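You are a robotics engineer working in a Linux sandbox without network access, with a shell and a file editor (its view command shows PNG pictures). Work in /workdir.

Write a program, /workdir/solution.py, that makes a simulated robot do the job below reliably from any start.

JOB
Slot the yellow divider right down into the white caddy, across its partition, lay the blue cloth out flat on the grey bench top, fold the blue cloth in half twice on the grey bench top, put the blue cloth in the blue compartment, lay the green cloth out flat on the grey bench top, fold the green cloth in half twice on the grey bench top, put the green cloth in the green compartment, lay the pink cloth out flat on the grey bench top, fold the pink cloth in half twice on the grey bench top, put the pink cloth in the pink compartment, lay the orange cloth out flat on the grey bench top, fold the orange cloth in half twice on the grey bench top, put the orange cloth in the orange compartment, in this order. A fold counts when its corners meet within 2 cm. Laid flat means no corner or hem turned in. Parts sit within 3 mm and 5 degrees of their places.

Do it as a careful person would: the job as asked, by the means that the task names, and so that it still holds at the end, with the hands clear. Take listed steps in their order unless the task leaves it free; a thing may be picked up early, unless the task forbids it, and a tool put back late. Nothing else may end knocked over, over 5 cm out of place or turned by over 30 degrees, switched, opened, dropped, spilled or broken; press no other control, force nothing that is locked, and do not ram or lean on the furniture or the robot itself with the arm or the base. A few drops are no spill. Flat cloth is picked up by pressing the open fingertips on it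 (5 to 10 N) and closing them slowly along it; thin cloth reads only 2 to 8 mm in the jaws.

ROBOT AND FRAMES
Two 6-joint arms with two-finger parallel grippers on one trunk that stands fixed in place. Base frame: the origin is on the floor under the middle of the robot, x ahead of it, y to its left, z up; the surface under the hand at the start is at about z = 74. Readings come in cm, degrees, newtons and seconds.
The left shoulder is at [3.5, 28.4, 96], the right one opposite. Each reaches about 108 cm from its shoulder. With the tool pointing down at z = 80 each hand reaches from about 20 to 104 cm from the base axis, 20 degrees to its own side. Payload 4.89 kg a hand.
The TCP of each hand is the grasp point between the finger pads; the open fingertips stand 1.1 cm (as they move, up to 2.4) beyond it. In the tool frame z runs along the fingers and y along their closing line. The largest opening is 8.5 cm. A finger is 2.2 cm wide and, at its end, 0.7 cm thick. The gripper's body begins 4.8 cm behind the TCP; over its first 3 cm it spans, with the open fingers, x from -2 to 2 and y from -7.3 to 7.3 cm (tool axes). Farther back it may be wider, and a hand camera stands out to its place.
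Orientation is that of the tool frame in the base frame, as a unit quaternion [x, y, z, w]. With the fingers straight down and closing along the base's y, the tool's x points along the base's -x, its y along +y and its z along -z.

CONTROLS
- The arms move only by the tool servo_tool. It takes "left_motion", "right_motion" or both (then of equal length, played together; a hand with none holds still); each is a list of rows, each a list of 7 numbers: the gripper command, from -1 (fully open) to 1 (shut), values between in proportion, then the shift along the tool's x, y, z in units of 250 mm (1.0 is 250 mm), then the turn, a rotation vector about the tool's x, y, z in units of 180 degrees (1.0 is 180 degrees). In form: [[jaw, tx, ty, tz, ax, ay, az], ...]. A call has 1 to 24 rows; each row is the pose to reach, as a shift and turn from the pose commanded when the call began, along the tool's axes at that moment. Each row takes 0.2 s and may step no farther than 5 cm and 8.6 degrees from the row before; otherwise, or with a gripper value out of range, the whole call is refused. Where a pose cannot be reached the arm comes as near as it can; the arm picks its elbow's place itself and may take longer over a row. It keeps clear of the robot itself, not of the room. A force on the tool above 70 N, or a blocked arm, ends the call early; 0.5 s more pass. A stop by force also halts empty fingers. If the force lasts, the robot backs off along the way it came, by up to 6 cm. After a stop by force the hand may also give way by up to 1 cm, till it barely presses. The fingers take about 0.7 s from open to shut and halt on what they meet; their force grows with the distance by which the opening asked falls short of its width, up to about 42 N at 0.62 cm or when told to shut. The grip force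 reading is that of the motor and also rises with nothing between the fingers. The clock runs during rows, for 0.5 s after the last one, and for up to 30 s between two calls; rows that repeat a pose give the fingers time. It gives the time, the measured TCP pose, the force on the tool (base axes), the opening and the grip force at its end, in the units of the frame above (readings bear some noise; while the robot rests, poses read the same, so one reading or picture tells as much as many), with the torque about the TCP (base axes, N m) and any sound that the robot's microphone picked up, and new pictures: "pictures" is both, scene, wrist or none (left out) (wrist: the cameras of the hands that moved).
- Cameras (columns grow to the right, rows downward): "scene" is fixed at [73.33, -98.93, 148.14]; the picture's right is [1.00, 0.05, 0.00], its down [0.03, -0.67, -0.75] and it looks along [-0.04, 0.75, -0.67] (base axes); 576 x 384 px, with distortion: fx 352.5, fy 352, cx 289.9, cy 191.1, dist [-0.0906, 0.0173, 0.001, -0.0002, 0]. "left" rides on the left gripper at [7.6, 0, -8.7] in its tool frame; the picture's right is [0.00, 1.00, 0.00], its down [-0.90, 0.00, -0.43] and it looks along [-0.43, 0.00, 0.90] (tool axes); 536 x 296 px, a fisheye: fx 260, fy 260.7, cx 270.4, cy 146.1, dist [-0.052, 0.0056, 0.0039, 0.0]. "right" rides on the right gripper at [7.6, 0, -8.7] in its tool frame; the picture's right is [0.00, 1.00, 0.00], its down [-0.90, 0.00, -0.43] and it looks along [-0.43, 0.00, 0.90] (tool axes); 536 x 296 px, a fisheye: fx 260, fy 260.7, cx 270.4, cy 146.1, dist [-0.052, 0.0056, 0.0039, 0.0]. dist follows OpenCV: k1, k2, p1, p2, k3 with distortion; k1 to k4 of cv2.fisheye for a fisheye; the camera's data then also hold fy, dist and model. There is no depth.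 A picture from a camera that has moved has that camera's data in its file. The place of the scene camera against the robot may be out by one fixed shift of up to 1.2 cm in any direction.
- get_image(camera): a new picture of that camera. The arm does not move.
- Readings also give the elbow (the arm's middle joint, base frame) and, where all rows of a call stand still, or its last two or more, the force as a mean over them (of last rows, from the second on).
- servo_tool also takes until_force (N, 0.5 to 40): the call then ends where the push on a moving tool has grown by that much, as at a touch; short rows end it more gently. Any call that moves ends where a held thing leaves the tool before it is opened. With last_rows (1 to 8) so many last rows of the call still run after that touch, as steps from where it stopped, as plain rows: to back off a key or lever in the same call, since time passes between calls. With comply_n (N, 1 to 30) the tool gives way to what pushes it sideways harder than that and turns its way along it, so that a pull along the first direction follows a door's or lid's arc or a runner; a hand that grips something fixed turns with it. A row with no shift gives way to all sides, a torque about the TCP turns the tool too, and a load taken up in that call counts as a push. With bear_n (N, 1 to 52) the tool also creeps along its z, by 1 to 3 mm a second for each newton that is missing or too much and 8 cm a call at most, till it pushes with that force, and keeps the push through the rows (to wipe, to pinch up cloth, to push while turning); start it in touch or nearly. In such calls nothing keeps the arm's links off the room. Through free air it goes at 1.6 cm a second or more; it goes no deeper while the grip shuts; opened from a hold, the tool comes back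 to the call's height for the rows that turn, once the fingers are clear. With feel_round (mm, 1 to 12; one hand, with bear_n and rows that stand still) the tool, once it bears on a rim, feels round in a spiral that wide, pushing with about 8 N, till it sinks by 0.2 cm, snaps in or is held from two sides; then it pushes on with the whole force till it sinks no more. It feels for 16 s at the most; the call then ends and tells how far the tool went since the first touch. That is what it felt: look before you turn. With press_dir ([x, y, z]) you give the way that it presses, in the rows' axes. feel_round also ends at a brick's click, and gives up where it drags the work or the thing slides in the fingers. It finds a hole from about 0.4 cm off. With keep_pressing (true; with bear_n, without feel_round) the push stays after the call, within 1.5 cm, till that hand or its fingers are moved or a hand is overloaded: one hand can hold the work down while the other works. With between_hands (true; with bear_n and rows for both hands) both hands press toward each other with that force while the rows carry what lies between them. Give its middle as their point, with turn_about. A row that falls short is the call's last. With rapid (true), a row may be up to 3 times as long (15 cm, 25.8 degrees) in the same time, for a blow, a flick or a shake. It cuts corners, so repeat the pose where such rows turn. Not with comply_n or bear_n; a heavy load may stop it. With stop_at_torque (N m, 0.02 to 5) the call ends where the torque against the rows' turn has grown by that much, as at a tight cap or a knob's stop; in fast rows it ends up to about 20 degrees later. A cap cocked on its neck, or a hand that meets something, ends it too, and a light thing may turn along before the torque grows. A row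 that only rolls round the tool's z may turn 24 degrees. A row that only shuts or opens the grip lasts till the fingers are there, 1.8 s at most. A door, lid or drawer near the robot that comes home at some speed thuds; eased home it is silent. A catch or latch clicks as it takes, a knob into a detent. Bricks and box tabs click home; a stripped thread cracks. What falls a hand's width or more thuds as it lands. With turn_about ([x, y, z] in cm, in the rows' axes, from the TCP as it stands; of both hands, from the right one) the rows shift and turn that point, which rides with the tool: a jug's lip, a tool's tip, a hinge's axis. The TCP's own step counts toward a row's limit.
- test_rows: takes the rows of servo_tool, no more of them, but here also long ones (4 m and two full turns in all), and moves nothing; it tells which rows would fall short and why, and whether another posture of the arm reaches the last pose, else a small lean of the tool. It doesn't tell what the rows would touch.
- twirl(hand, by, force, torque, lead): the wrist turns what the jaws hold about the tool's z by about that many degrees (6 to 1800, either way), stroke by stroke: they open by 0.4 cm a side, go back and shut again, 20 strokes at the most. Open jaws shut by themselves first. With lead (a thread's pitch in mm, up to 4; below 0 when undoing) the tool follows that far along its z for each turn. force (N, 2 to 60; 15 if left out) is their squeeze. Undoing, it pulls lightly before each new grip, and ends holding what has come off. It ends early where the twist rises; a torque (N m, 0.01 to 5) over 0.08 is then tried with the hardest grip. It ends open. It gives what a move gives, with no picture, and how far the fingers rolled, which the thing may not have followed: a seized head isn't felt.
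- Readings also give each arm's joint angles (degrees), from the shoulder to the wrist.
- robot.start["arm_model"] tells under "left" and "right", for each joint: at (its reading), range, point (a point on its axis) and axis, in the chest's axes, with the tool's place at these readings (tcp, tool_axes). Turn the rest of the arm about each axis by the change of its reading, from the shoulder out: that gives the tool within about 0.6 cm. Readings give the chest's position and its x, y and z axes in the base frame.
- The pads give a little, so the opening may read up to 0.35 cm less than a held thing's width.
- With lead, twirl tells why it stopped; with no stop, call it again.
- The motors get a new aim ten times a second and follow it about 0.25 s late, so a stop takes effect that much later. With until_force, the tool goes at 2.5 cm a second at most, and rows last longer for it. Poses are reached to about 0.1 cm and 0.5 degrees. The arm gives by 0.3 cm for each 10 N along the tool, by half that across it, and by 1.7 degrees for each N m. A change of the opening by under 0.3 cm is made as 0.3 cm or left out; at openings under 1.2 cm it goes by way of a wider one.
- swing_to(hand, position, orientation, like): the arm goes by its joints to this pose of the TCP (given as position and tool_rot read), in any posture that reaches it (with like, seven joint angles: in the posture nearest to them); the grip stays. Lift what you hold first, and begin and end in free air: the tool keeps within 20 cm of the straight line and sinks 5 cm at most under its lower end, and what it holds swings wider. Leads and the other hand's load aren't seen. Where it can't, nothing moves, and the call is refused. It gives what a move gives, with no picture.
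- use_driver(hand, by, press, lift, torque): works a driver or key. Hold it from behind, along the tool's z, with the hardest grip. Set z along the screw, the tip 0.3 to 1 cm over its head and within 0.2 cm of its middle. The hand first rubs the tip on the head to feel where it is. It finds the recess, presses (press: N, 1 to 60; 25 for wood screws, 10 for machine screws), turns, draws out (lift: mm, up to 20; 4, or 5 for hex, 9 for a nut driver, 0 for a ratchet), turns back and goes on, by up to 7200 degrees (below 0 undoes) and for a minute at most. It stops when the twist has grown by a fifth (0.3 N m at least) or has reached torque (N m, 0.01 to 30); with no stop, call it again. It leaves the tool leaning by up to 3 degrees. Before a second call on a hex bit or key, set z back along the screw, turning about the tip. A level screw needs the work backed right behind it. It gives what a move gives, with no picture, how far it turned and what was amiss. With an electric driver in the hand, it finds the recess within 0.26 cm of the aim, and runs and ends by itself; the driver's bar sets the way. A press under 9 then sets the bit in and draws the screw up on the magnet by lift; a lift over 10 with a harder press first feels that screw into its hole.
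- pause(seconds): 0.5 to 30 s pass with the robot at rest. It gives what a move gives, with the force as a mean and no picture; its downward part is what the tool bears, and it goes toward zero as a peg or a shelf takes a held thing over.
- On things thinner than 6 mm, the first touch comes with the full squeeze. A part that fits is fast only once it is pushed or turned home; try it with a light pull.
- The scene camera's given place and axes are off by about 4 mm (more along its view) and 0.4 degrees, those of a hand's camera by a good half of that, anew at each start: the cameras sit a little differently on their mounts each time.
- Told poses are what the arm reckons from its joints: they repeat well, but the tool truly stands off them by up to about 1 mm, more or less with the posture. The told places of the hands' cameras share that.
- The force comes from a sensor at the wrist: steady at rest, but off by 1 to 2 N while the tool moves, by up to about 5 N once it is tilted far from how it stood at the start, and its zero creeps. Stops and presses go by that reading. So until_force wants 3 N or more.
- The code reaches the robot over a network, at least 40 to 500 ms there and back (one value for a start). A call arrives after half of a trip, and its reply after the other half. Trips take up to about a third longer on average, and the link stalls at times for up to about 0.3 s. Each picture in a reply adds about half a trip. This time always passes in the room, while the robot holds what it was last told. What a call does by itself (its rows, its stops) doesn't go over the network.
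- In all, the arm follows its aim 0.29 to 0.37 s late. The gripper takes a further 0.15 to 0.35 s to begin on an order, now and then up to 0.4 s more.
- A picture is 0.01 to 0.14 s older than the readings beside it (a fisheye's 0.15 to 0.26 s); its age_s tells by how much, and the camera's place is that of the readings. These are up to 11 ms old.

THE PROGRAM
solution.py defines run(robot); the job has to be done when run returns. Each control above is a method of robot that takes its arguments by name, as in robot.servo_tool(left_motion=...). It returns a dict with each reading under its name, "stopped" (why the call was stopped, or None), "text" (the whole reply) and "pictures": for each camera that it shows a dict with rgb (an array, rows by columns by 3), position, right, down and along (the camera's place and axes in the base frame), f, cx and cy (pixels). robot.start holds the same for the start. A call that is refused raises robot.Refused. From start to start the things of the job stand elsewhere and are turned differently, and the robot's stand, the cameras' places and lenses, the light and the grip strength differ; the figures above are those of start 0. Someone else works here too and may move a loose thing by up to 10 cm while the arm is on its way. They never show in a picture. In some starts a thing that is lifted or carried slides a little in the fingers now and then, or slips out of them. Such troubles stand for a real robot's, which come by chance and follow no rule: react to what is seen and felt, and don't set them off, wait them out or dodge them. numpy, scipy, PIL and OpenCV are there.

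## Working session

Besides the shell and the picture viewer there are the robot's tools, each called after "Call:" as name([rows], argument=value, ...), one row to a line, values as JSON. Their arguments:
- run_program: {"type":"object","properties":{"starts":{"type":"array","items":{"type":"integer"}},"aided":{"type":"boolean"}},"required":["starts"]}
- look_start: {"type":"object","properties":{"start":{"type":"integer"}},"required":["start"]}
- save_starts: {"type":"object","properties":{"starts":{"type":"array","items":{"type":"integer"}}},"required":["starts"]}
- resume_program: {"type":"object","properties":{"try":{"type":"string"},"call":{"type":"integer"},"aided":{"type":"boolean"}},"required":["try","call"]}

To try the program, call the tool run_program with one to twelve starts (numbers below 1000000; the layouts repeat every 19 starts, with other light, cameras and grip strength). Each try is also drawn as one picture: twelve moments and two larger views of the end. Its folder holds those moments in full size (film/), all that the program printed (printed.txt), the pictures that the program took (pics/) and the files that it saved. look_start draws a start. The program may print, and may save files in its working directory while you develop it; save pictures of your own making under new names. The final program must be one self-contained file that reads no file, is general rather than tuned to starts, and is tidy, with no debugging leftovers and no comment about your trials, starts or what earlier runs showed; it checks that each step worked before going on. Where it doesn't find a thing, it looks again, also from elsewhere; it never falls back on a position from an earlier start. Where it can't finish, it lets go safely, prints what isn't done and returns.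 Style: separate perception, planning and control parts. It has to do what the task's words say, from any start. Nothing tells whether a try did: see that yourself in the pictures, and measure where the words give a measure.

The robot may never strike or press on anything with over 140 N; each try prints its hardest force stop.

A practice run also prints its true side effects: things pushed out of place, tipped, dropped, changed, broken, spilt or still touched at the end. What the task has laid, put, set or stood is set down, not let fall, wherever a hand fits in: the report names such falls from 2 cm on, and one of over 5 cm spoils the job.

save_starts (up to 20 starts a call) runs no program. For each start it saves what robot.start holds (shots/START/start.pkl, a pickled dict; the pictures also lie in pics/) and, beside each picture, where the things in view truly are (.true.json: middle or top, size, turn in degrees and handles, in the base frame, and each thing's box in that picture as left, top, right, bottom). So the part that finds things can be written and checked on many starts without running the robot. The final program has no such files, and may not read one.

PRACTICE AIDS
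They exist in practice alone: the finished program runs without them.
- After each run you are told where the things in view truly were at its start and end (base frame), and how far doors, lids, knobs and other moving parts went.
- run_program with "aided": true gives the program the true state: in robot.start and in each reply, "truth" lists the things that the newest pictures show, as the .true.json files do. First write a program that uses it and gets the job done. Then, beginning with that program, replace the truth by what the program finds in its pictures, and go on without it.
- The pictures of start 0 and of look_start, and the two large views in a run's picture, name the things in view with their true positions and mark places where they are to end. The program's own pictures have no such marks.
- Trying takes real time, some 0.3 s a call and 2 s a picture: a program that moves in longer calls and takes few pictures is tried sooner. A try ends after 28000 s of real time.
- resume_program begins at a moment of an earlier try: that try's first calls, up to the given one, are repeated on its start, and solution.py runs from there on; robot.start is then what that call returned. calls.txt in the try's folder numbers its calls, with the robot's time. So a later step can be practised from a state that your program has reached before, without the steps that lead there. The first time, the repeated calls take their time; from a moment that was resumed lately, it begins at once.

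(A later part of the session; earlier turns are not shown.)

```bash
cd /workdir && ls && ls src && cat build.sh && wc -l src/p*.py
```

```text
__pycache__
build.sh
col.py
d1.py
ed.py
film.py
hang.py
lg.sh
lib.py
lk.sh
ml.sh
mock.py
mont.py
old
peek.py
pics
pl.py
pv.py
res.sh
rp.py
rr.sh
runs
sheet.py
shots
solution.py
src
start0
t1.py
t10.py
t11.py
t12.py
t13.py
t14.py
t15.py
t2.py
t3.py
t4.py
t5.py
t6.py
t7.py
t8.py
t9.py
tv.py
v
ws.py
z.py
zj.py
zz.py
base0.py
cap.py
dev.py
dev2.py
dev3.py
e.py
e1.py
e10.py
e11.py
e12.py
e13.py
e14.py
e15.py
e16.py
e17.py
e18.py
e19.py
e2.py
e20.py
e21.py
e22.py
e23.py
e24.py
e25.py
e3.py
e4.py
e5.py
e6.py
e7.py
e8.py
e9.py
eh.txt
ex.py
geo.py
p0_head.py
p1_percep.py
p2_cloth.py
p3_plan.py
p4_clothplan.py
p5_control.py
p6_hands.py
p7_job.py
#!/bin/bash
cd /workdir
if [ -n "$1" ]; then cat src/p[0-9]*.py src/dev.py src/dev2.py src/dev3.py src/$1 > solution.py; else cat src/p[0-9]*.py > solution.py; fi
cat src/p[0-9]*.py > lib.py
python3 -m py_compile solution.py
   92 src/p0_head.py
  302 src/p1_percep.py
  243 src/p2_cloth.py
  170 src/p3_plan.py
  394 src/p4_clothplan.py
  126 src/p5_control.py
  221 src/p6_hands.py
  256 src/p7_job.py
 1804 total
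```

```bash
cd /workdir && cat src/p7_job.py
```

```text
# ======================================================================================
# The job
# ======================================================================================

class Step:
    def __init__(self, lookout):
        self.lookout, self.hands, self.arms, self.reach = lookout, lookout.hands, lookout.arms, lookout.reach


class DividerStep(Step):
    """Takes the divider from its stand and slots it into the caddy."""

    name = "slotting the divider into the caddy"

    def do(self):
        divider = None
        for _ in range(5):
            try:
                self.carry_in(divider or self.lookout.see_divider())
            except Trouble as trouble:
                print(f"The divider needs another go: {trouble}.")
            divider = self.feel_in_slot() if self.lookout.caddy else None
            if divider and abs(divider_seat(self.lookout.caddy).to_own(divider.to_base(DIVIDER_ENDS))[:, 2]).max() < 0.3:
                return
        raise Trouble("the divider would not go home")

    def holds(self, view):
        return divider_in_place(view, divider_seat(self.lookout.caddy))

    def carry_in(self, divider):
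        """Carries the divider into its slot, or back to where it stood if it doesn't go in."""
        hand, caddy = self.lookout.hand, self.lookout.caddy
        if not divider_in_place(self.lookout.look_from(hand, divider_grip(divider, 3.0).raised(4)), divider):
            raise Trouble("it has been moved")
        try:
            self.hands.take(hand, divider_grip(divider, 3.0))
            self.hands.carry(hand, slotting(divider_seat(caddy))[0])
            view = self.arms.look(hand)
            if sum(label_in_place(view, caddy, colour) for colour in CLOTHS) < 2:
                raise Trouble("the caddy has been moved")
            if self.hands.slot(hand, divider_seat(caddy)) > 0.6:
                raise Trouble("it has not found its slot")
        except Trouble:
            if self.hands.holding():
                self.hands.put_back(hand, divider_grip(divider))
            raise
        finally:
            self.arms.open([hand], 3.0)

    def feel_in_slot(self):
        """The divider's pose, from a press on either end, if it stands in its slot. Otherwise None."""
        if not self.holds(self.lookout.see_caddy()):
            return None
        hand, seat = self.lookout.hand, divider_seat(self.lookout.caddy)
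        tops = seat.to_base(DIVIDER_ENDS + [0, 0, DIVIDER_SIZE[2] / 2])
        near, far = (self.hands.feel(hand, top, seat.yaw - 90 * SIDE[hand], CADDY_HEIGHT + 0.5) - top[2] for top in tops)
        return Placed(seat.to_base([0, 0, (near + far) / 2]), seat.yaw, heading([norm(tops[1] - tops[0]), near - far]))


class ClothStep(Step):
    """Lays a cloth out, folds it twice and puts it away. Where a part of that turns out badly, it starts afresh."""

    MOST_ATTEMPTS, MOST_MOVES = 7, 45
    PATIENCE = 4  # after so many fruitless spreads with two hands the cloth is hung from one corner

    def __init__(self, lookout, colour):
        super().__init__(lookout)
        self.colour = colour
        self.name = f"laying out, folding and putting away the {colour} cloth"
        self.moves = iter(range(self.MOST_MOVES))
        self.patience = self.PATIENCE
        self.clearings = 3  # how often another cloth may yet be laid aside
        self.slides = 6  # how often this one may yet be drawn back from the bench's edge
        self.leeway = 0.0  # how much of the checks' safety margin is given up
        self.near = None  # where the cloth was last laid down
        self.laid = np.zeros(2)  # the way that it was laid down
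        self.shunned = []  # the places where pinching it is of no use
        self.stroked = []  # the hems that have been stroked out since

    def do(self):
        for attempt in range(self.MOST_ATTEMPTS):
            self.leeway = 0.07 * attempt
            try:
                return self.stow(*self.fold_again(self.fold(self.lay_flat())))
            except Trouble as trouble:
                self.recover(trouble)
        raise Trouble(f"the {self.colour} cloth went wrong time after time")

    def holds(self, view):
        return label_covered(view, self.lookout.caddy, self.colour)

    def recover(self, trouble):
        print(f"The {self.colour} cloth needs another go: {trouble}.")
        self.hands.let_go(self.spot())

    def room(self):
        return Room(self.lookout.bench, self.colour)

    def spot(self):
        return work_spot(self.room(), self.reach)

    def note_laid(self, spot, plan):
        self.lookout.bench.forget(self.colour)
        self.near, self.laid, self.shunned, self.stroked = spot[:2], plan.track.way, [], []

    def see(self, height, thickness):
        cloth = self.lookout.see_cloth(self.colour, height, thickness, self.near)
        if cloth is None:
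            raise Trouble("it is not on the bench")
        return cloth

    # ---- laying out ----

    def lay_flat(self):
        """Spreads and smooths the cloth till nothing is turned in. Gives the flat cloth."""
        limit = 0.05
        for _ in self.moves:
            try:
                cloth = self.lookout.see_cloth(self.colour, 38 if self.near is None else 48, 0.15, self.near)
                if cloth is None:
                    self.take_out()
                    continue
                if cloth.opened > 0.8 or cloth.opened > 0.66 and cloth.dent() < 2.5:
                    if self.slide_back(cloth):
                        continue
                    limit, self.patience = min(limit + 0.04, 0.4), self.PATIENCE
                    if cloth.unevenness() > (limit if self.stroked else -0.25) and self.stroke(cloth):
                        continue
                    if cloth.unevenness() <= limit:
                        return cloth
                if not self.make_room():
                    self.spread(cloth, self.spot())
            except Trouble as trouble:
                self.recover(trouble)
        raise Trouble("it would not lie flat")

    def spread(self, cloth, spot):
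        most_hands = 2 if self.patience > 0 else 1
        plan = self.hands.choose(spreads(cloth, spot, self.reach, self.room(), self.shunned, self.laid, most_hands))
        try:
            self.hands.spread(plan)
        except Trouble:
            missed = [hand for hand in plan.grips if hand not in self.hands.holding(0.12)]
            self.shunned += [plan.grips[hand].xy for hand in missed or plan.grips]
            raise
        self.patience = self.patience - 1 if len(plan.grips) == 2 else self.PATIENCE
        self.note_laid(spot, plan)

    def slide_back(self, cloth):
        """Draws the cloth away from the bench's edge. Gives whether that was needed."""
        plan = sliding_back(cloth, self.spot(), self.room())
        if plan is None or self.slides == 0:
            return False
        self.slides -= 1
        self.hands.stroke(self.hands.choose([plan]))
        return True

    def stroke(self, cloth):
        """Strokes out the hem that needs it most. Gives whether there was one to be tried."""
        hems = hems_to_stroke(cloth, self.laid, self.stroked)
        if hems:
            self.stroked.append(hems[0].outward)
            self.hands.stroke(self.hands.choose(strokings(hems[0], self.reach.bench_z)))
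        return bool(hems)

    def make_room(self):
        """Lays another cloth aside if it lies where this one is to be laid out. Gives whether there was one."""
        spot = self.spot()
        others = set(self.lookout.bench.cloths_in(rectangle(spot, 0, CLOTH_SIDE, CLOTH_SIDE))) - {self.colour}
        if not others or self.clearings == 0:
            return False
        self.clearings -= 1
        other = ClothStep(self.lookout, min(others))
        cloth, room = other.see(42, 0.15), other.room()
        plan = self.hands.choose(spreads(cloth, spot, self.reach, room, [], other.laid, 1))
        self.hands.pinch(plan.grips)
        self.arms.follow(plan.ascent(self.reach)[:1], step=4)
        self.hands.let_go(place_aside(spot, room))
        self.lookout.look_down(spot[:2] + [15, 0], 48)
        return True

    def take_out(self):
        """Takes the cloth out of the caddy and lays it on the bench."""
        view, spot = self.lookout.see_caddy(), self.spot()
        caddy = self.lookout.caddy
        for place in places_in_caddy(view, caddy, self.colour):
            if all(norm(place[:2] - tried) > 2 for tried in self.shunned):
                self.shunned.append(place[:2])
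                bites = [(place, direction(caddy.yaw + by), direction(caddy.yaw + by + 90)) for by in (0, 90)]
                plan = self.hands.choose(one_hand_spreads(bites, spot, self.reach, self.room()))
                self.hands.spread(plan)
                self.lookout.bare_labels.add(self.colour)
                return self.note_laid(spot, plan)
        raise Trouble("it is nowhere to be seen")

    # ---- folding and putting away ----

    def fold(self, flat):
        spot = self.spot()
        plan = self.hands.choose(first_folds(flat, spot, self.reach, self.room(), self.laid))
        self.hands.fold(plan)
        self.note_laid(spot, plan)
        cloth = self.see(42, 0.4)
        self.shunned = [corner for corner in cloth.frame if (corner - cloth.middle) @ self.laid > 0]
        if cloth.first_fold_error(self.laid) > self.leeway:
            raise Trouble("the corners of the first fold don't meet")
        return cloth

    def fold_again(self, doubled):
        """Gives the folded cloth and the direction of the corner where its four own corners lie."""
        plan = self.hands.choose(second_folds(doubled.frame, self.reach.bench_z, self.room()))
        self.hands.flip(plan)
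        open_corner = unit(plan.track.way - self.laid)
        self.note_laid(doubled.middle + CLOTH_SIDE / 4 * plan.track.way, plan)
        cloth = self.see(30, 0.7)
        self.shunned = [corner for corner in cloth.frame if unit(corner - cloth.middle) @ open_corner < 0.7]
        self.patience = 0
        if cloth.second_fold_error(open_corner) > self.leeway:
            raise Trouble("the corners of the second fold don't meet")
        return cloth, open_corner

    def stow(self, cloth, open_corner):
        caddy = self.lookout.caddy
        goal = Placed(caddy.to_base([*LABELS[self.colour], 0]), caddy.yaw)
        plan = self.hands.choose(stowings(cloth, open_corner, goal, self.reach))
        self.hands.clamp(plan.edge)
        self.arms.follow(plan.ascent(self.reach), step=2.7)
        if not label_in_place(self.arms.look(*plan.grips), caddy, self.colour):
            self.hands.let_go(self.spot())
            self.lookout.see_caddy()
            raise Trouble("the caddy has been moved")
        self.hands.lay(plan)
        self.lookout.bench.forget(self.colour)
        self.lookout.bare_labels.discard(self.colour)
        view = self.lookout.look_down(goal.position[:2], 30)
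        if stowing_error(view, caddy, self.colour, plan.turned(open_corner)) > 2 * self.leeway:
            self.take_out()
            raise Trouble("it did not stay folded in its compartment")


def run(robot):
    lookout = Lookout(Hands(Arms(robot), Reach(robot.start)))
    steps = [DividerStep(lookout)] + [ClothStep(lookout, colour) for colour in CLOTHS]
    done = []
    try:
        for step in steps:
            step.do()
            done.append(step)
        view = lookout.see_caddy()
        done = [step for step in steps if step.holds(view)]
    except Trouble as trouble:
        print(f"Giving up: {trouble}.")
    with contextlib.suppress(Trouble):
        lookout.hands.travel(lookout.reach.with_rests({}, lookout.arms.poses()))
    undone = [step.name for step in steps if step not in done]
    print("Not done: " + "; ".join(undone) + "." if undone else "The job is done.")
```

```bash
cd /workdir && cat src/p4_clothplan.py
```

```text
# ---- handling the divider --------------------------------------------------------------

DIVIDER_GRIP = np.array([-1.9, 0.0, 2.3])  # beside the middle, so that the fingers clear the partition


def divider_grip(divider, opening=0.0):
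    return Pose(divider.to_base(DIVIDER_GRIP), divider.yaw, -divider.dip, opening)


def divider_seat(caddy):
    return Placed(caddy.to_base([0, 0, DIVIDER_SIZE[2] / 2]), wrap(caddy.yaw, 180))


def slotting(seat):
    """The hand's poses that work the divider in, weaving so that it finds its way: first the far end into its slot,
    then the near end, then the notch over the partition."""
    rim = CADDY_HEIGHT - CADDY_FLOOR
    along, across, about_end = np.array([[1, 0, 0, 0, 0], [0, 1, 0, 0, 0], [0, 0.5, 0, -np.degrees(1 / DIVIDER_SIZE[0]), 0]])

    def weave(first, last, way, swings):
        return [(x, 0, z, 0, dip) + swing * way for (x, z, dip), swing in zip(np.linspace(first, last, len(swings)), swings)]

    points = [(-0.3, 0, rim + 1.8, 0, 3.5),
              *weave((-0.3, rim + 1.05, 3.5), (-0.3, rim + 0.4, 3.5), across, [0.25, -0.25] * 3),
              *weave((-0.15, rim + 0.2, 3.5), (0.5, rim - 0.8, 3.5), across, [0.25, -0.25] * 3 + [0.17, -0.12, 0.07, 0]),
              *weave((0.5, rim - 0.8, 3), (0.65, rim - 0.8, -0.3), about_end, 0.6 * np.sin(np.linspace(0, 4 * np.pi, 33))),
              *weave((0.3, rim / 2 + 0.15, 0), (0.3, rim / 2 - 0.6, 0), along, [0.3, -0.3] * 3 + [0]), (0.3, 0, -0.4, 0, 0)]
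    return [divider_grip(Placed(seat.to_base(point[:3]), seat.yaw + point[3], point[4])) for point in points]


# ---- handling cloth --------------------------------------------------------------------

IN_JAWS = 1.7  # how much of a pinched cloth is drawn up between the fingers
HEM = 2.3  # how far from its edge a cloth is pinched
BITE = 4.4  # how far from their edge the layers of a folded cloth are clamped
CLAMP_OPENING = 6.2


@dataclass(frozen=True)
class Track:
    """A straight way over a surface for one hand, or for two side by side."""
    origin: np.ndarray
    way: np.ndarray
    yaws: dict
    sense: float = 0.0  # 1 where the left hand keeps to the left of the way, -1 where the right one does
    span: float = 0.0
    splay: float = 0.0  # how far two hands lean away from each other

    def at(self, along, height, tilt=0.0, opening=0.0):
        """The hands' poses at a point of the track; with a positive tilt the wrists go ahead."""
        poses = {}
        for hand, yaw in self.yaws.items():
            outward = self.sense * SIDE[hand] * leftward(self.way)
            xy = self.origin[:2] + along * self.way + outward * self.span / 2
            poses[hand] = touching(xy, self.origin[2] + height, yaw, opening, tilt * self.way + self.splay * outward)
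        return poses

    def clamping(self, opening, thickness=0.0, height=0.2):
        """The poses that keep the rear fingers at the origin, on a folded cloth, and the front ones on the bench."""
        tilt = heading([max(opening, LEAST_OPENING) + FINGERTIP_HALF_SIZE[1], thickness])
        return self.at(max(opening / 2, 0.3), height, max(tilt, 4.5), opening)

    def moved(self, middle, by, ahead):
        """The track turned by an angle, with its origin so far ahead of a place."""
        way = direction(heading(self.way) + by)
        return replace(self, origin=middle + ahead * at_height(way, 0), way=way,
                       yaws={hand: yaw + by for hand, yaw in self.yaws.items()})

    def spanning(self, span):
        return replace(self, span=span, splay=float(np.clip(2 * (19 - span), 0, 16)))


@dataclass(frozen=True)
class Laying:
    """How a cloth is taken up, hung from the hands and laid down along a track, up to the track's origin."""
    grips: dict
    track: Track
    free: float  # how far the cloth hangs below the fingertips
    drag: float  # how far its end is drawn over the surface
    tilt: float
    height: float = 0.3

    def turned(self, way):
        """How a direction in the cloth lies once the cloth has been laid down."""
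        hand, grip = next(iter(self.grips.items()))
        return direction(heading(way) + self.track.yaws[hand] - grip.yaw)

    def hanging(self, clearance=2.5):
        return self.track.at(-self.free - self.drag - 2, self.free + clearance)

    def ascent(self, reach):
        lifts = [{hand: pose.raised(share * (self.free + 1.5)).but(opening=0.0) for hand, pose in self.grips.items()}
                 for share in (1, 0.75, 0.5, 0.25)]
        return [next(filter(reach.allows, lifts), lifts[-1]), self.hanging()]

    def descent(self):
        at, free = self.track.at, self.free
        return [at(-free - self.drag, free), at(-free - self.drag / 2, free - 1.5), at(-free, free - 3),
                at(-1.5, 3, self.tilt), at(0, self.height, self.tilt)]

    def retreat(self, opening):
        return self.track.at(0.3 + self.tilt / 12, self.height + 3.6 - self.tilt / 16, self.tilt, opening)

    def landmarks(self, reach):
        return [self.grips, *self.ascent(reach), self.descent()[-1], self.retreat(2.4)]

    def suits(self, reach):
        stages = [reach.with_rests(stage) for stage in self.landmarks(reach)]
        return reach.allows(*stages) and reach.passes(*stages[1:3])


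@dataclass(frozen=True)
class ClampedLaying(Laying):
    """A laying that begins with a clamp on all layers of a folded cloth, and ends with smoothing what was clamped."""
    edge: Track = None

    def smoothing(self):
        """The pushing finger keeps high till it is over the edge, so that it cannot drag the top layers along."""
        course = [(0.55 * (opening - 1.5), np.interp(opening - BITE, (0.7, 1.6), (-8, -2)), opening)
                  for opening in np.linspace(1.5, BITE + 2.4, 11)]
        return Stroking([self.track.moved(self.track.origin + [0, 0, 0.5], 0, -2.1)], course)

    def landmarks(self, reach):
        return super().landmarks(reach) + self.smoothing().landmarks(reach)


class Flipping(ClampedLaying):
    """Turns one end of a doubled cloth over, on a slack arc, onto the other end."""

    def ascent(self, reach):
        return [self.edge.at(-along * self.free, height * self.free) for along, height in ((0.2, 0.5), (0.7, 0.87))]

    def descent(self):
        at, free = self.track.at, self.free
        return [at(-0.8 * free, 0.8 * free, self.tilt / 3), at(-0.24 * free, 0.42 * free, self.tilt),
                at(0, self.height, self.tilt)]


class Stowing(ClampedLaying):
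    """Carries a folded cloth over the caddy's walls."""

    def ascent(self, reach):
        clearance = DIVIDER_SIZE[2] + 3
        return [self.edge.at(-4, self.free), self.edge.at(-4, self.free + clearance), self.hanging(clearance)]

    def descent(self):
        return [self.hanging(), *super().descent()]


@dataclass(frozen=True)
class Stroking:
    """How the hands go along tracks while they press on a cloth."""
    tracks: list
    course: list  # row by row: how far along, the tilt and the opening

    def at(self, height, along, tilt, opening):
        return {hand: pose for track in self.tracks for hand, pose in track.at(along, height, tilt, opening).items()}

    def approach(self):
        return [self.at(height, *self.course[0]) for height in (1.2, 0.7, 0.2)]

    def push(self):
        return [self.at(0.2, *row) for row in (self.course[0], *self.course, self.course[-1])]

    def landmarks(self, reach):
        return [self.at(7, *self.course[0]), self.at(0, *self.course[0]), self.at(0, *self.course[-1])]

    def suits(self, reach):
        return reach.allows(*self.landmarks(reach))


def in_order(options):
    return [plan for _, plan in sorted(options, key=lambda option: option[0])]


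def work_spot(room, reach):
    """The place with the most room for the flat cloth where both hands can work on it."""
    xy, cell = room.bench.xy, room.bench.CELL
    steps = np.arange(-20, 20.1, cell)
    margin = np.maximum(abs(steps)[:, None], abs(steps)) - CLOTH_SIDE / 2
    crowding = cv2.filter2D(room.hindrance, -1, np.float32(np.exp(-np.maximum(margin - 1, 0) / 2)))
    cost = crowding * cell ** 2 + 0.04 * norm(xy - [55, 0]) ** 2
    near = norm(xy - [55, 0]) < 30
    for spot in at_height(xy[near][np.argsort(cost[near])[::5]], reach.bench_z):
        track = Track(spot, direction(0), {"left": -90, "right": 90}, 1, 20)
        if reach.allows(track.at(CLOTH_SIDE / 2 + 6, CLOTH_SIDE)):
            return spot
    raise Trouble("there is no room on the bench")


def place_aside(spot, room):
    """A free place behind the work spot."""
    return min((spot + [23, shift, 0] for shift in range(-15, 26, 5)),
               key=lambda place: room.crowding(rectangle(place, 0, 22, 22)))


def bite(corner, forward, z):
    """Where to pinch beside a corner so as to hold one of its sides level, the way that side runs, and the way in."""
    side = corner.ahead if forward else corner.behind
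    inward = leftward(side) if forward else -leftward(side)
    other = corner.behind if forward else corner.ahead
    narrowing = np.clip(HEM * (other @ side) / max(other @ inward, 0.3), -0.5, 2.0)
    return at_height(corner.tip + (2.8 + narrowing) * side + HEM * inward, z), side, inward


def two_hand_spreads(bites, spot, reach, room):
    """The ways to spread a cloth by the hem between two bites, the easiest first."""
    free = CLOTH_SIDE - HEM - IN_JAWS
    options = []
    for sense, flips, lean in itertools.product((1, -1), ((0, 0), (0, 1), (1, 0)), (0, 10, 18)):
        held = dict(zip(HANDS, bites[::sense]))
        chord = held["right"][0] - held["left"][0]
        swing = wrap(heading(chord) + 90)
        yaws = {hand: SIDE[hand] * (180 * flip - 90) for hand, flip in zip(HANDS, flips)}
        track = Track(spot, np.array([sense, 0.0]), yaws, sense).spanning(np.clip(norm(chord) - 1.5, 9, 19))
        grips = {}
        for hand, (place, side, _) in held.items():
            yaw = yaws[hand] + swing + wrap(heading(side) - heading(SIDE[hand] * chord))
            grips[hand] = touching(place, place[2], yaw, 3.6, -lean * direction(yaw) * (direction(yaw) @ side))
        if abs(swing) < 125 and reach.allows(grips):
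            cost = abs(swing) + 60 * sum(flips) + 2 * lean + 15 * sense - 8 * min(reach.gap(grips), 5)
            options += [(cost - 3 * tilt - 8 * drag + 10 * shift,
                         Laying(grips, track.moved(spot + [shift, 0, 0], 0, free - CLOTH_SIDE / 2), free, drag, tilt))
                        for tilt, drag, shift in itertools.product((40, 25, 10), (7, 4), (0, 3))]
    return in_order(options)


def one_hand_spreads(bites, spot, reach, room):
    """The ways to hang a cloth from one of some bites and lay it down again, the easiest first."""
    half = CLOTH_SIDE / np.sqrt(2)
    free = 2 * half - HEM - IN_JAWS - 1
    beds = [(spot + [0, shift, 0], bearing) for bearing in (-115, -90, -65, 65, 90, 115) for shift in (-5, 0, 5, 10)]
    costs = [room.crowding(rectangle(middle, bearing, 2 * half + 12, 20)) + norm(middle - spot) + abs(abs(bearing) - 90) / 6
             for middle, bearing in beds]
    options = []
    for hand, (place, side, inward), lean, facing in itertools.product(HANDS, bites, (0, 15, -15), (1, -1)):
        yaw = wrap(heading(facing * side), about=reach.bearing(hand, place))
        grips = {hand: touching(place, place[2], yaw, 3.6, lean * direction(yaw))}
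        if reach.allows(grips, {hand: grips[hand].raised(7)}):
            for cost, (middle, bearing) in zip(costs, beds):
                by = wrap(yaw + bearing - heading(inward), about=reach.bearing(hand, middle)) - yaw
                track = Track(middle, inward, {hand: yaw}).moved(middle, by, free - half)
                options.append((cost + abs(by) / 15 + abs(lean), Laying(grips, track, free, 4, 30)))
    return in_order(options)


def pair_promise(cloth, first, second, laid):
    """How likely two corners, anticlockwise in this order, are the two ends of a hem that isn't turned in."""
    chord = second.tip - first.tip
    run = (second.place - first.place) % cloth.perimeter
    bends = [abs(wrap(heading(way) - heading(chord))) for way in (first.ahead, -second.behind)]
    doubt = ((max(norm(chord) - CLOTH_SIDE - 0.5, 0) / 1.5) ** 2 + (max(run - CLOTH_SIDE - 1, 0) / 7) ** 2
             + (max(CLOTH_SIDE - 3 - run, 0) / 3.5) ** 2 + (max(max(bends) - 45, 0) / 30) ** 2)
    if cloth.opened > 0.72:
        doubt += 2 * np.clip(CLOTH_SIDE - 0.8 - norm(chord), 0, 2) + 2 * (1 - cross(unit(chord), laid))
    return np.sqrt(first.promise * second.promise) * (np.exp(-doubt / 2) + 0.02) * (13 < norm(chord) < 33)


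def spreads(cloth, spot, reach, room, shunned, laid, most_hands):
    """The ways to open a cloth out, the most promising first.

    They keep off the shunned places. 'laid' is the way that the cloth was last laid down, or zero.
    """
    hull = cv2.convexHull(np.float32(cloth.outline))[:, 0]
    corners, lifted = [], laid.any()
    for corner in cloth.corners():
        promise = corner.promise + (0.15 if lifted else 0.02) * corner.pointed * (depth_inside(hull, corner.tip) < 1)
        promise *= 0.2 ** sum(norm(corner.tip - place) < 5 for place in shunned)
        corners.append(replace(corner, promise=promise / (1 + room.crowding(rectangle(corner.tip, 0, 5, 5)) / 4)))
    choices = [(-corner.promise * (0.03 if lifted else 0.2) * min(norm(corner.tip - cloth.middle) / 14, 1.2),
                (one_hand_spreads, corner, corner)) for corner in corners]
    if most_hands == 2:
        choices += [(-pair_promise(cloth, *pair, laid), (two_hand_spreads, *pair))
                    for pair in itertools.permutations(corners, 2)]
    for planner, first, second in in_order(choice for choice in choices if choice[0] < 0):
        bites = bite(first, True, reach.bench_z), bite(second, False, reach.bench_z)
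        if all(room.fingers_fit(place) for place, _, _ in bites):
            plans = (plan for plan in planner(bites, spot, reach, room) if plan.suits(reach))
            yield from itertools.compress(plans, (rank in (0, 1, 3, 6, 10, 15) for rank in range(16)))


def hems_to_stroke(cloth, laid, stroked):
    """The near and the far hem, as far as they are worth stroking out; the one that was held last comes first."""
    options = []
    for hem in cloth.hems():
        times = sum(hem.outward @ way > 0.7 for way in stroked)
        need = max(hem.nicks + hem.short * (1 if hem.outward @ laid > 0 else 0.7))
        if abs(hem.outward[0]) > 0.7 and times < 2 and len(stroked) < 3 and (need > 0.6 or not stroked):
            options.append((0.5 * times - need if stroked else -hem.outward @ laid, hem))
    return in_order(options)


def strokings(hem, z):
    """The ways to stroke out both ends of a hem: one finger of each hand holds the cloth, the other pushes on.

    Where a corner is missing, the stroke turns toward it.
    """
    course = [(0.6 * (opening - 1.5), -3.5, opening) for opening in np.linspace(1.5, FULL_OPENING, 10)]
    for share in (1, 0):
        tracks = []
        for hand, k in zip(HANDS, np.argsort(-hem.ends[:, 1])):
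            inward = unit(hem.ends[1 - k] - hem.ends[k])
            fan = share * np.clip((hem.nicks[k] - 0.4) / (hem.short[k] + 0.5), 0, 0.8)
            way = unit(hem.outward - fan * inward)
            back = np.clip(hem.short[k] + 2 * hem.nicks[k] + 1 + fan, 4.6 + fan, 9)
            origin = hem.ends[k] + 2.1 * (1 - fan) * inward - back * way
            tracks.append(Track(at_height(origin, z), way, {hand: wrap(heading(way) + 90, 180, -90 * SIDE[hand])}))
        yield Stroking(tracks, course)


def sliding_back(cloth, spot, room):
    """The way to draw a nearly flat cloth back to the work spot if it has crept up to the bench's edge, or None."""
    near, *_, far = sorted(cloth.hems(), key=lambda hem: hem.outward[0])
    distance = CLOTH_SIDE / 2 - (far.ends.mean(0) - spot[:2]) @ far.outward
    if distance < 2 or not room.is_hard(np.vstack([near.ends, near.ends[::-1] + 2.5 * near.outward])):
        return None
    return Stroking([across_hem(far.ends, 1, spot[2], 0)], [(along, 0, 0) for along in np.linspace(0, distance + 1, 12)])


def midlines(frame, z, inset):
    """The tracks that put both hands on a midline of a frame, with their cameras outward."""
    middles = (frame + np.roll(frame, -1, 0)) / 2 - frame.mean(0)
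    for to_left, sense in itertools.product(middles, (1, -1)):
        swing = wrap(heading(to_left) - 90)
        if abs(swing) < 100:
            yield Track(at_height(frame.mean(0), z), -sense * leftward(unit(to_left)),
                        {hand: swing - 90 * SIDE[hand] for hand in HANDS}, sense, 2 * (norm(to_left) - inset)), swing


def first_folds(cloth, spot, reach, room, laid):
    """The ways to lift the flat cloth by its midline and lay it down doubled, turned to suit the second fold.

    The half that ends up underneath loses length in the bend, so the pinch lies a little behind the midline.
    """
    free = CLOTH_SIDE / 2 - IN_JAWS
    options = []
    for across, *shift in itertools.product((-75, -60, -45, 45, 60, 75), (0, -2.5, 2.5), (0, -5, 5)):
        middle = spot + [*shift, 0]
        flips = second_folds(rectangle(middle, across, CLOTH_SIDE / 2, CLOTH_SIDE + 3), spot[2], room, (12,))
        flip = next((flip for flip in flips if flip.suits(reach)), None)
        bed = rectangle(middle, across, CLOTH_SIDE / 2 + 2, CLOTH_SIDE + 9)
        for line, swing in midlines(cloth.frame, spot[2], 1.9) if flip else ():
            track = line.moved(middle, across - swing, free + 0.7 - CLOTH_SIDE / 4)
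            run_up = rectangle(middle[:2] - 2 * track.way, across, 22, CLOTH_SIDE + 2)
            cost = (abs(swing) + abs(across - swing) / 4 + abs(abs(across) - 65) + 60 * (line.way @ laid)
                    + norm(shift) + room.crowding(run_up) + 3 * room.crowding(bed) - 3 * flip.tilt)
            options += [(cost - 2 * tilt, Laying(line.at(-0.3, 0, 0, 3.4), track, free, 8, tilt, 1.6))
                        for tilt in (35, 20, 5)]
    return in_order(options)


def across_hem(ends, sense, z, splay):
    """The track that leads both hands outward over the ends of a hem, with their cameras outward."""
    along = ends[1] - ends[0]
    outward = -leftward(unit(along))
    yaws = {hand: wrap(heading(sense * along) - 90) - 90 * SIDE[hand] for hand in HANDS}
    return Track(at_height(ends.mean(0) - BITE * outward, z), outward, yaws, sense, norm(along) - 4.2, splay)


def footing(edge):
    """The patch of bench that the fingers come down on to clamp an edge."""
    return rectangle(edge.origin[:2] + CLAMP_OPENING * edge.way, heading(edge.way), 2, edge.span + 2.5)


def second_folds(frame, z, room, splays=(6, 9, 12, 16, 20)):
    """The ways to turn one end of the doubled cloth over onto the other."""
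    ends = sorted(np.stack([frame, np.roll(frame, -1, 0)], 1), key=lambda side: norm(side[1] - side[0]))[:2]
    options = []
    for (held, other), sense, splay, tilt in itertools.product((ends, ends[::-1]), (1, -1), splays, (40, 25, 10)):
        edge, track = across_hem(held, sense, z, splay), across_hem(other, -sense, z, splay)
        plan = Flipping(edge.clamping(CLAMP_OPENING), track.moved(track.origin, 0, 1.2),
                        norm(track.origin - edge.origin) / 2, 0, tilt, 1.1, edge)
        if sense * edge.way[0] > -0.2 and not room.is_hard(footing(edge)):
            crowding = 20 * room.crowding(footing(edge)) + 10 * room.crowding(footing(track))
            options.append((5 * splay - 2 * tilt + crowding, plan))
    return in_order(options)


def stowings(cloth, open_corner, goal, reach):
    """The ways to hang a folded cloth from its four own corners and lay it down about a goal."""
    k = np.argmax(cloth.frame @ open_corner)
    way, diagonal = unit(cloth.frame[k] - cloth.frame[k - 2]), CLOTH_SIDE / np.sqrt(2)
    bite = BITE
    place = at_height(cloth.frame[k] - bite * way, reach.bench_z)
    options = []
    for hand, quarter, corner, tilt in itertools.product(HANDS, (90, -90), (45, 135, 225, 315), (25, 10, 0)):
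        yaw = wrap(heading(way) + quarter, about=reach.bearing(hand, place))
        edge = Track(place, way, {hand: yaw})
        by = wrap(goal.yaw + corner + quarter, about=reach.bearing(hand, goal.position)) - yaw
        track = edge.moved(goal.position, by, diagonal / 2 - bite - 0.4)
        options.append((abs(by) + abs(yaw) / 4 + norm(goal.position - reach.base[hand]) - 4 * tilt,
                        Stowing(edge.clamping(CLAMP_OPENING), track, diagonal - bite, 2, tilt, 1.0, edge)))
    return in_order(options)
```

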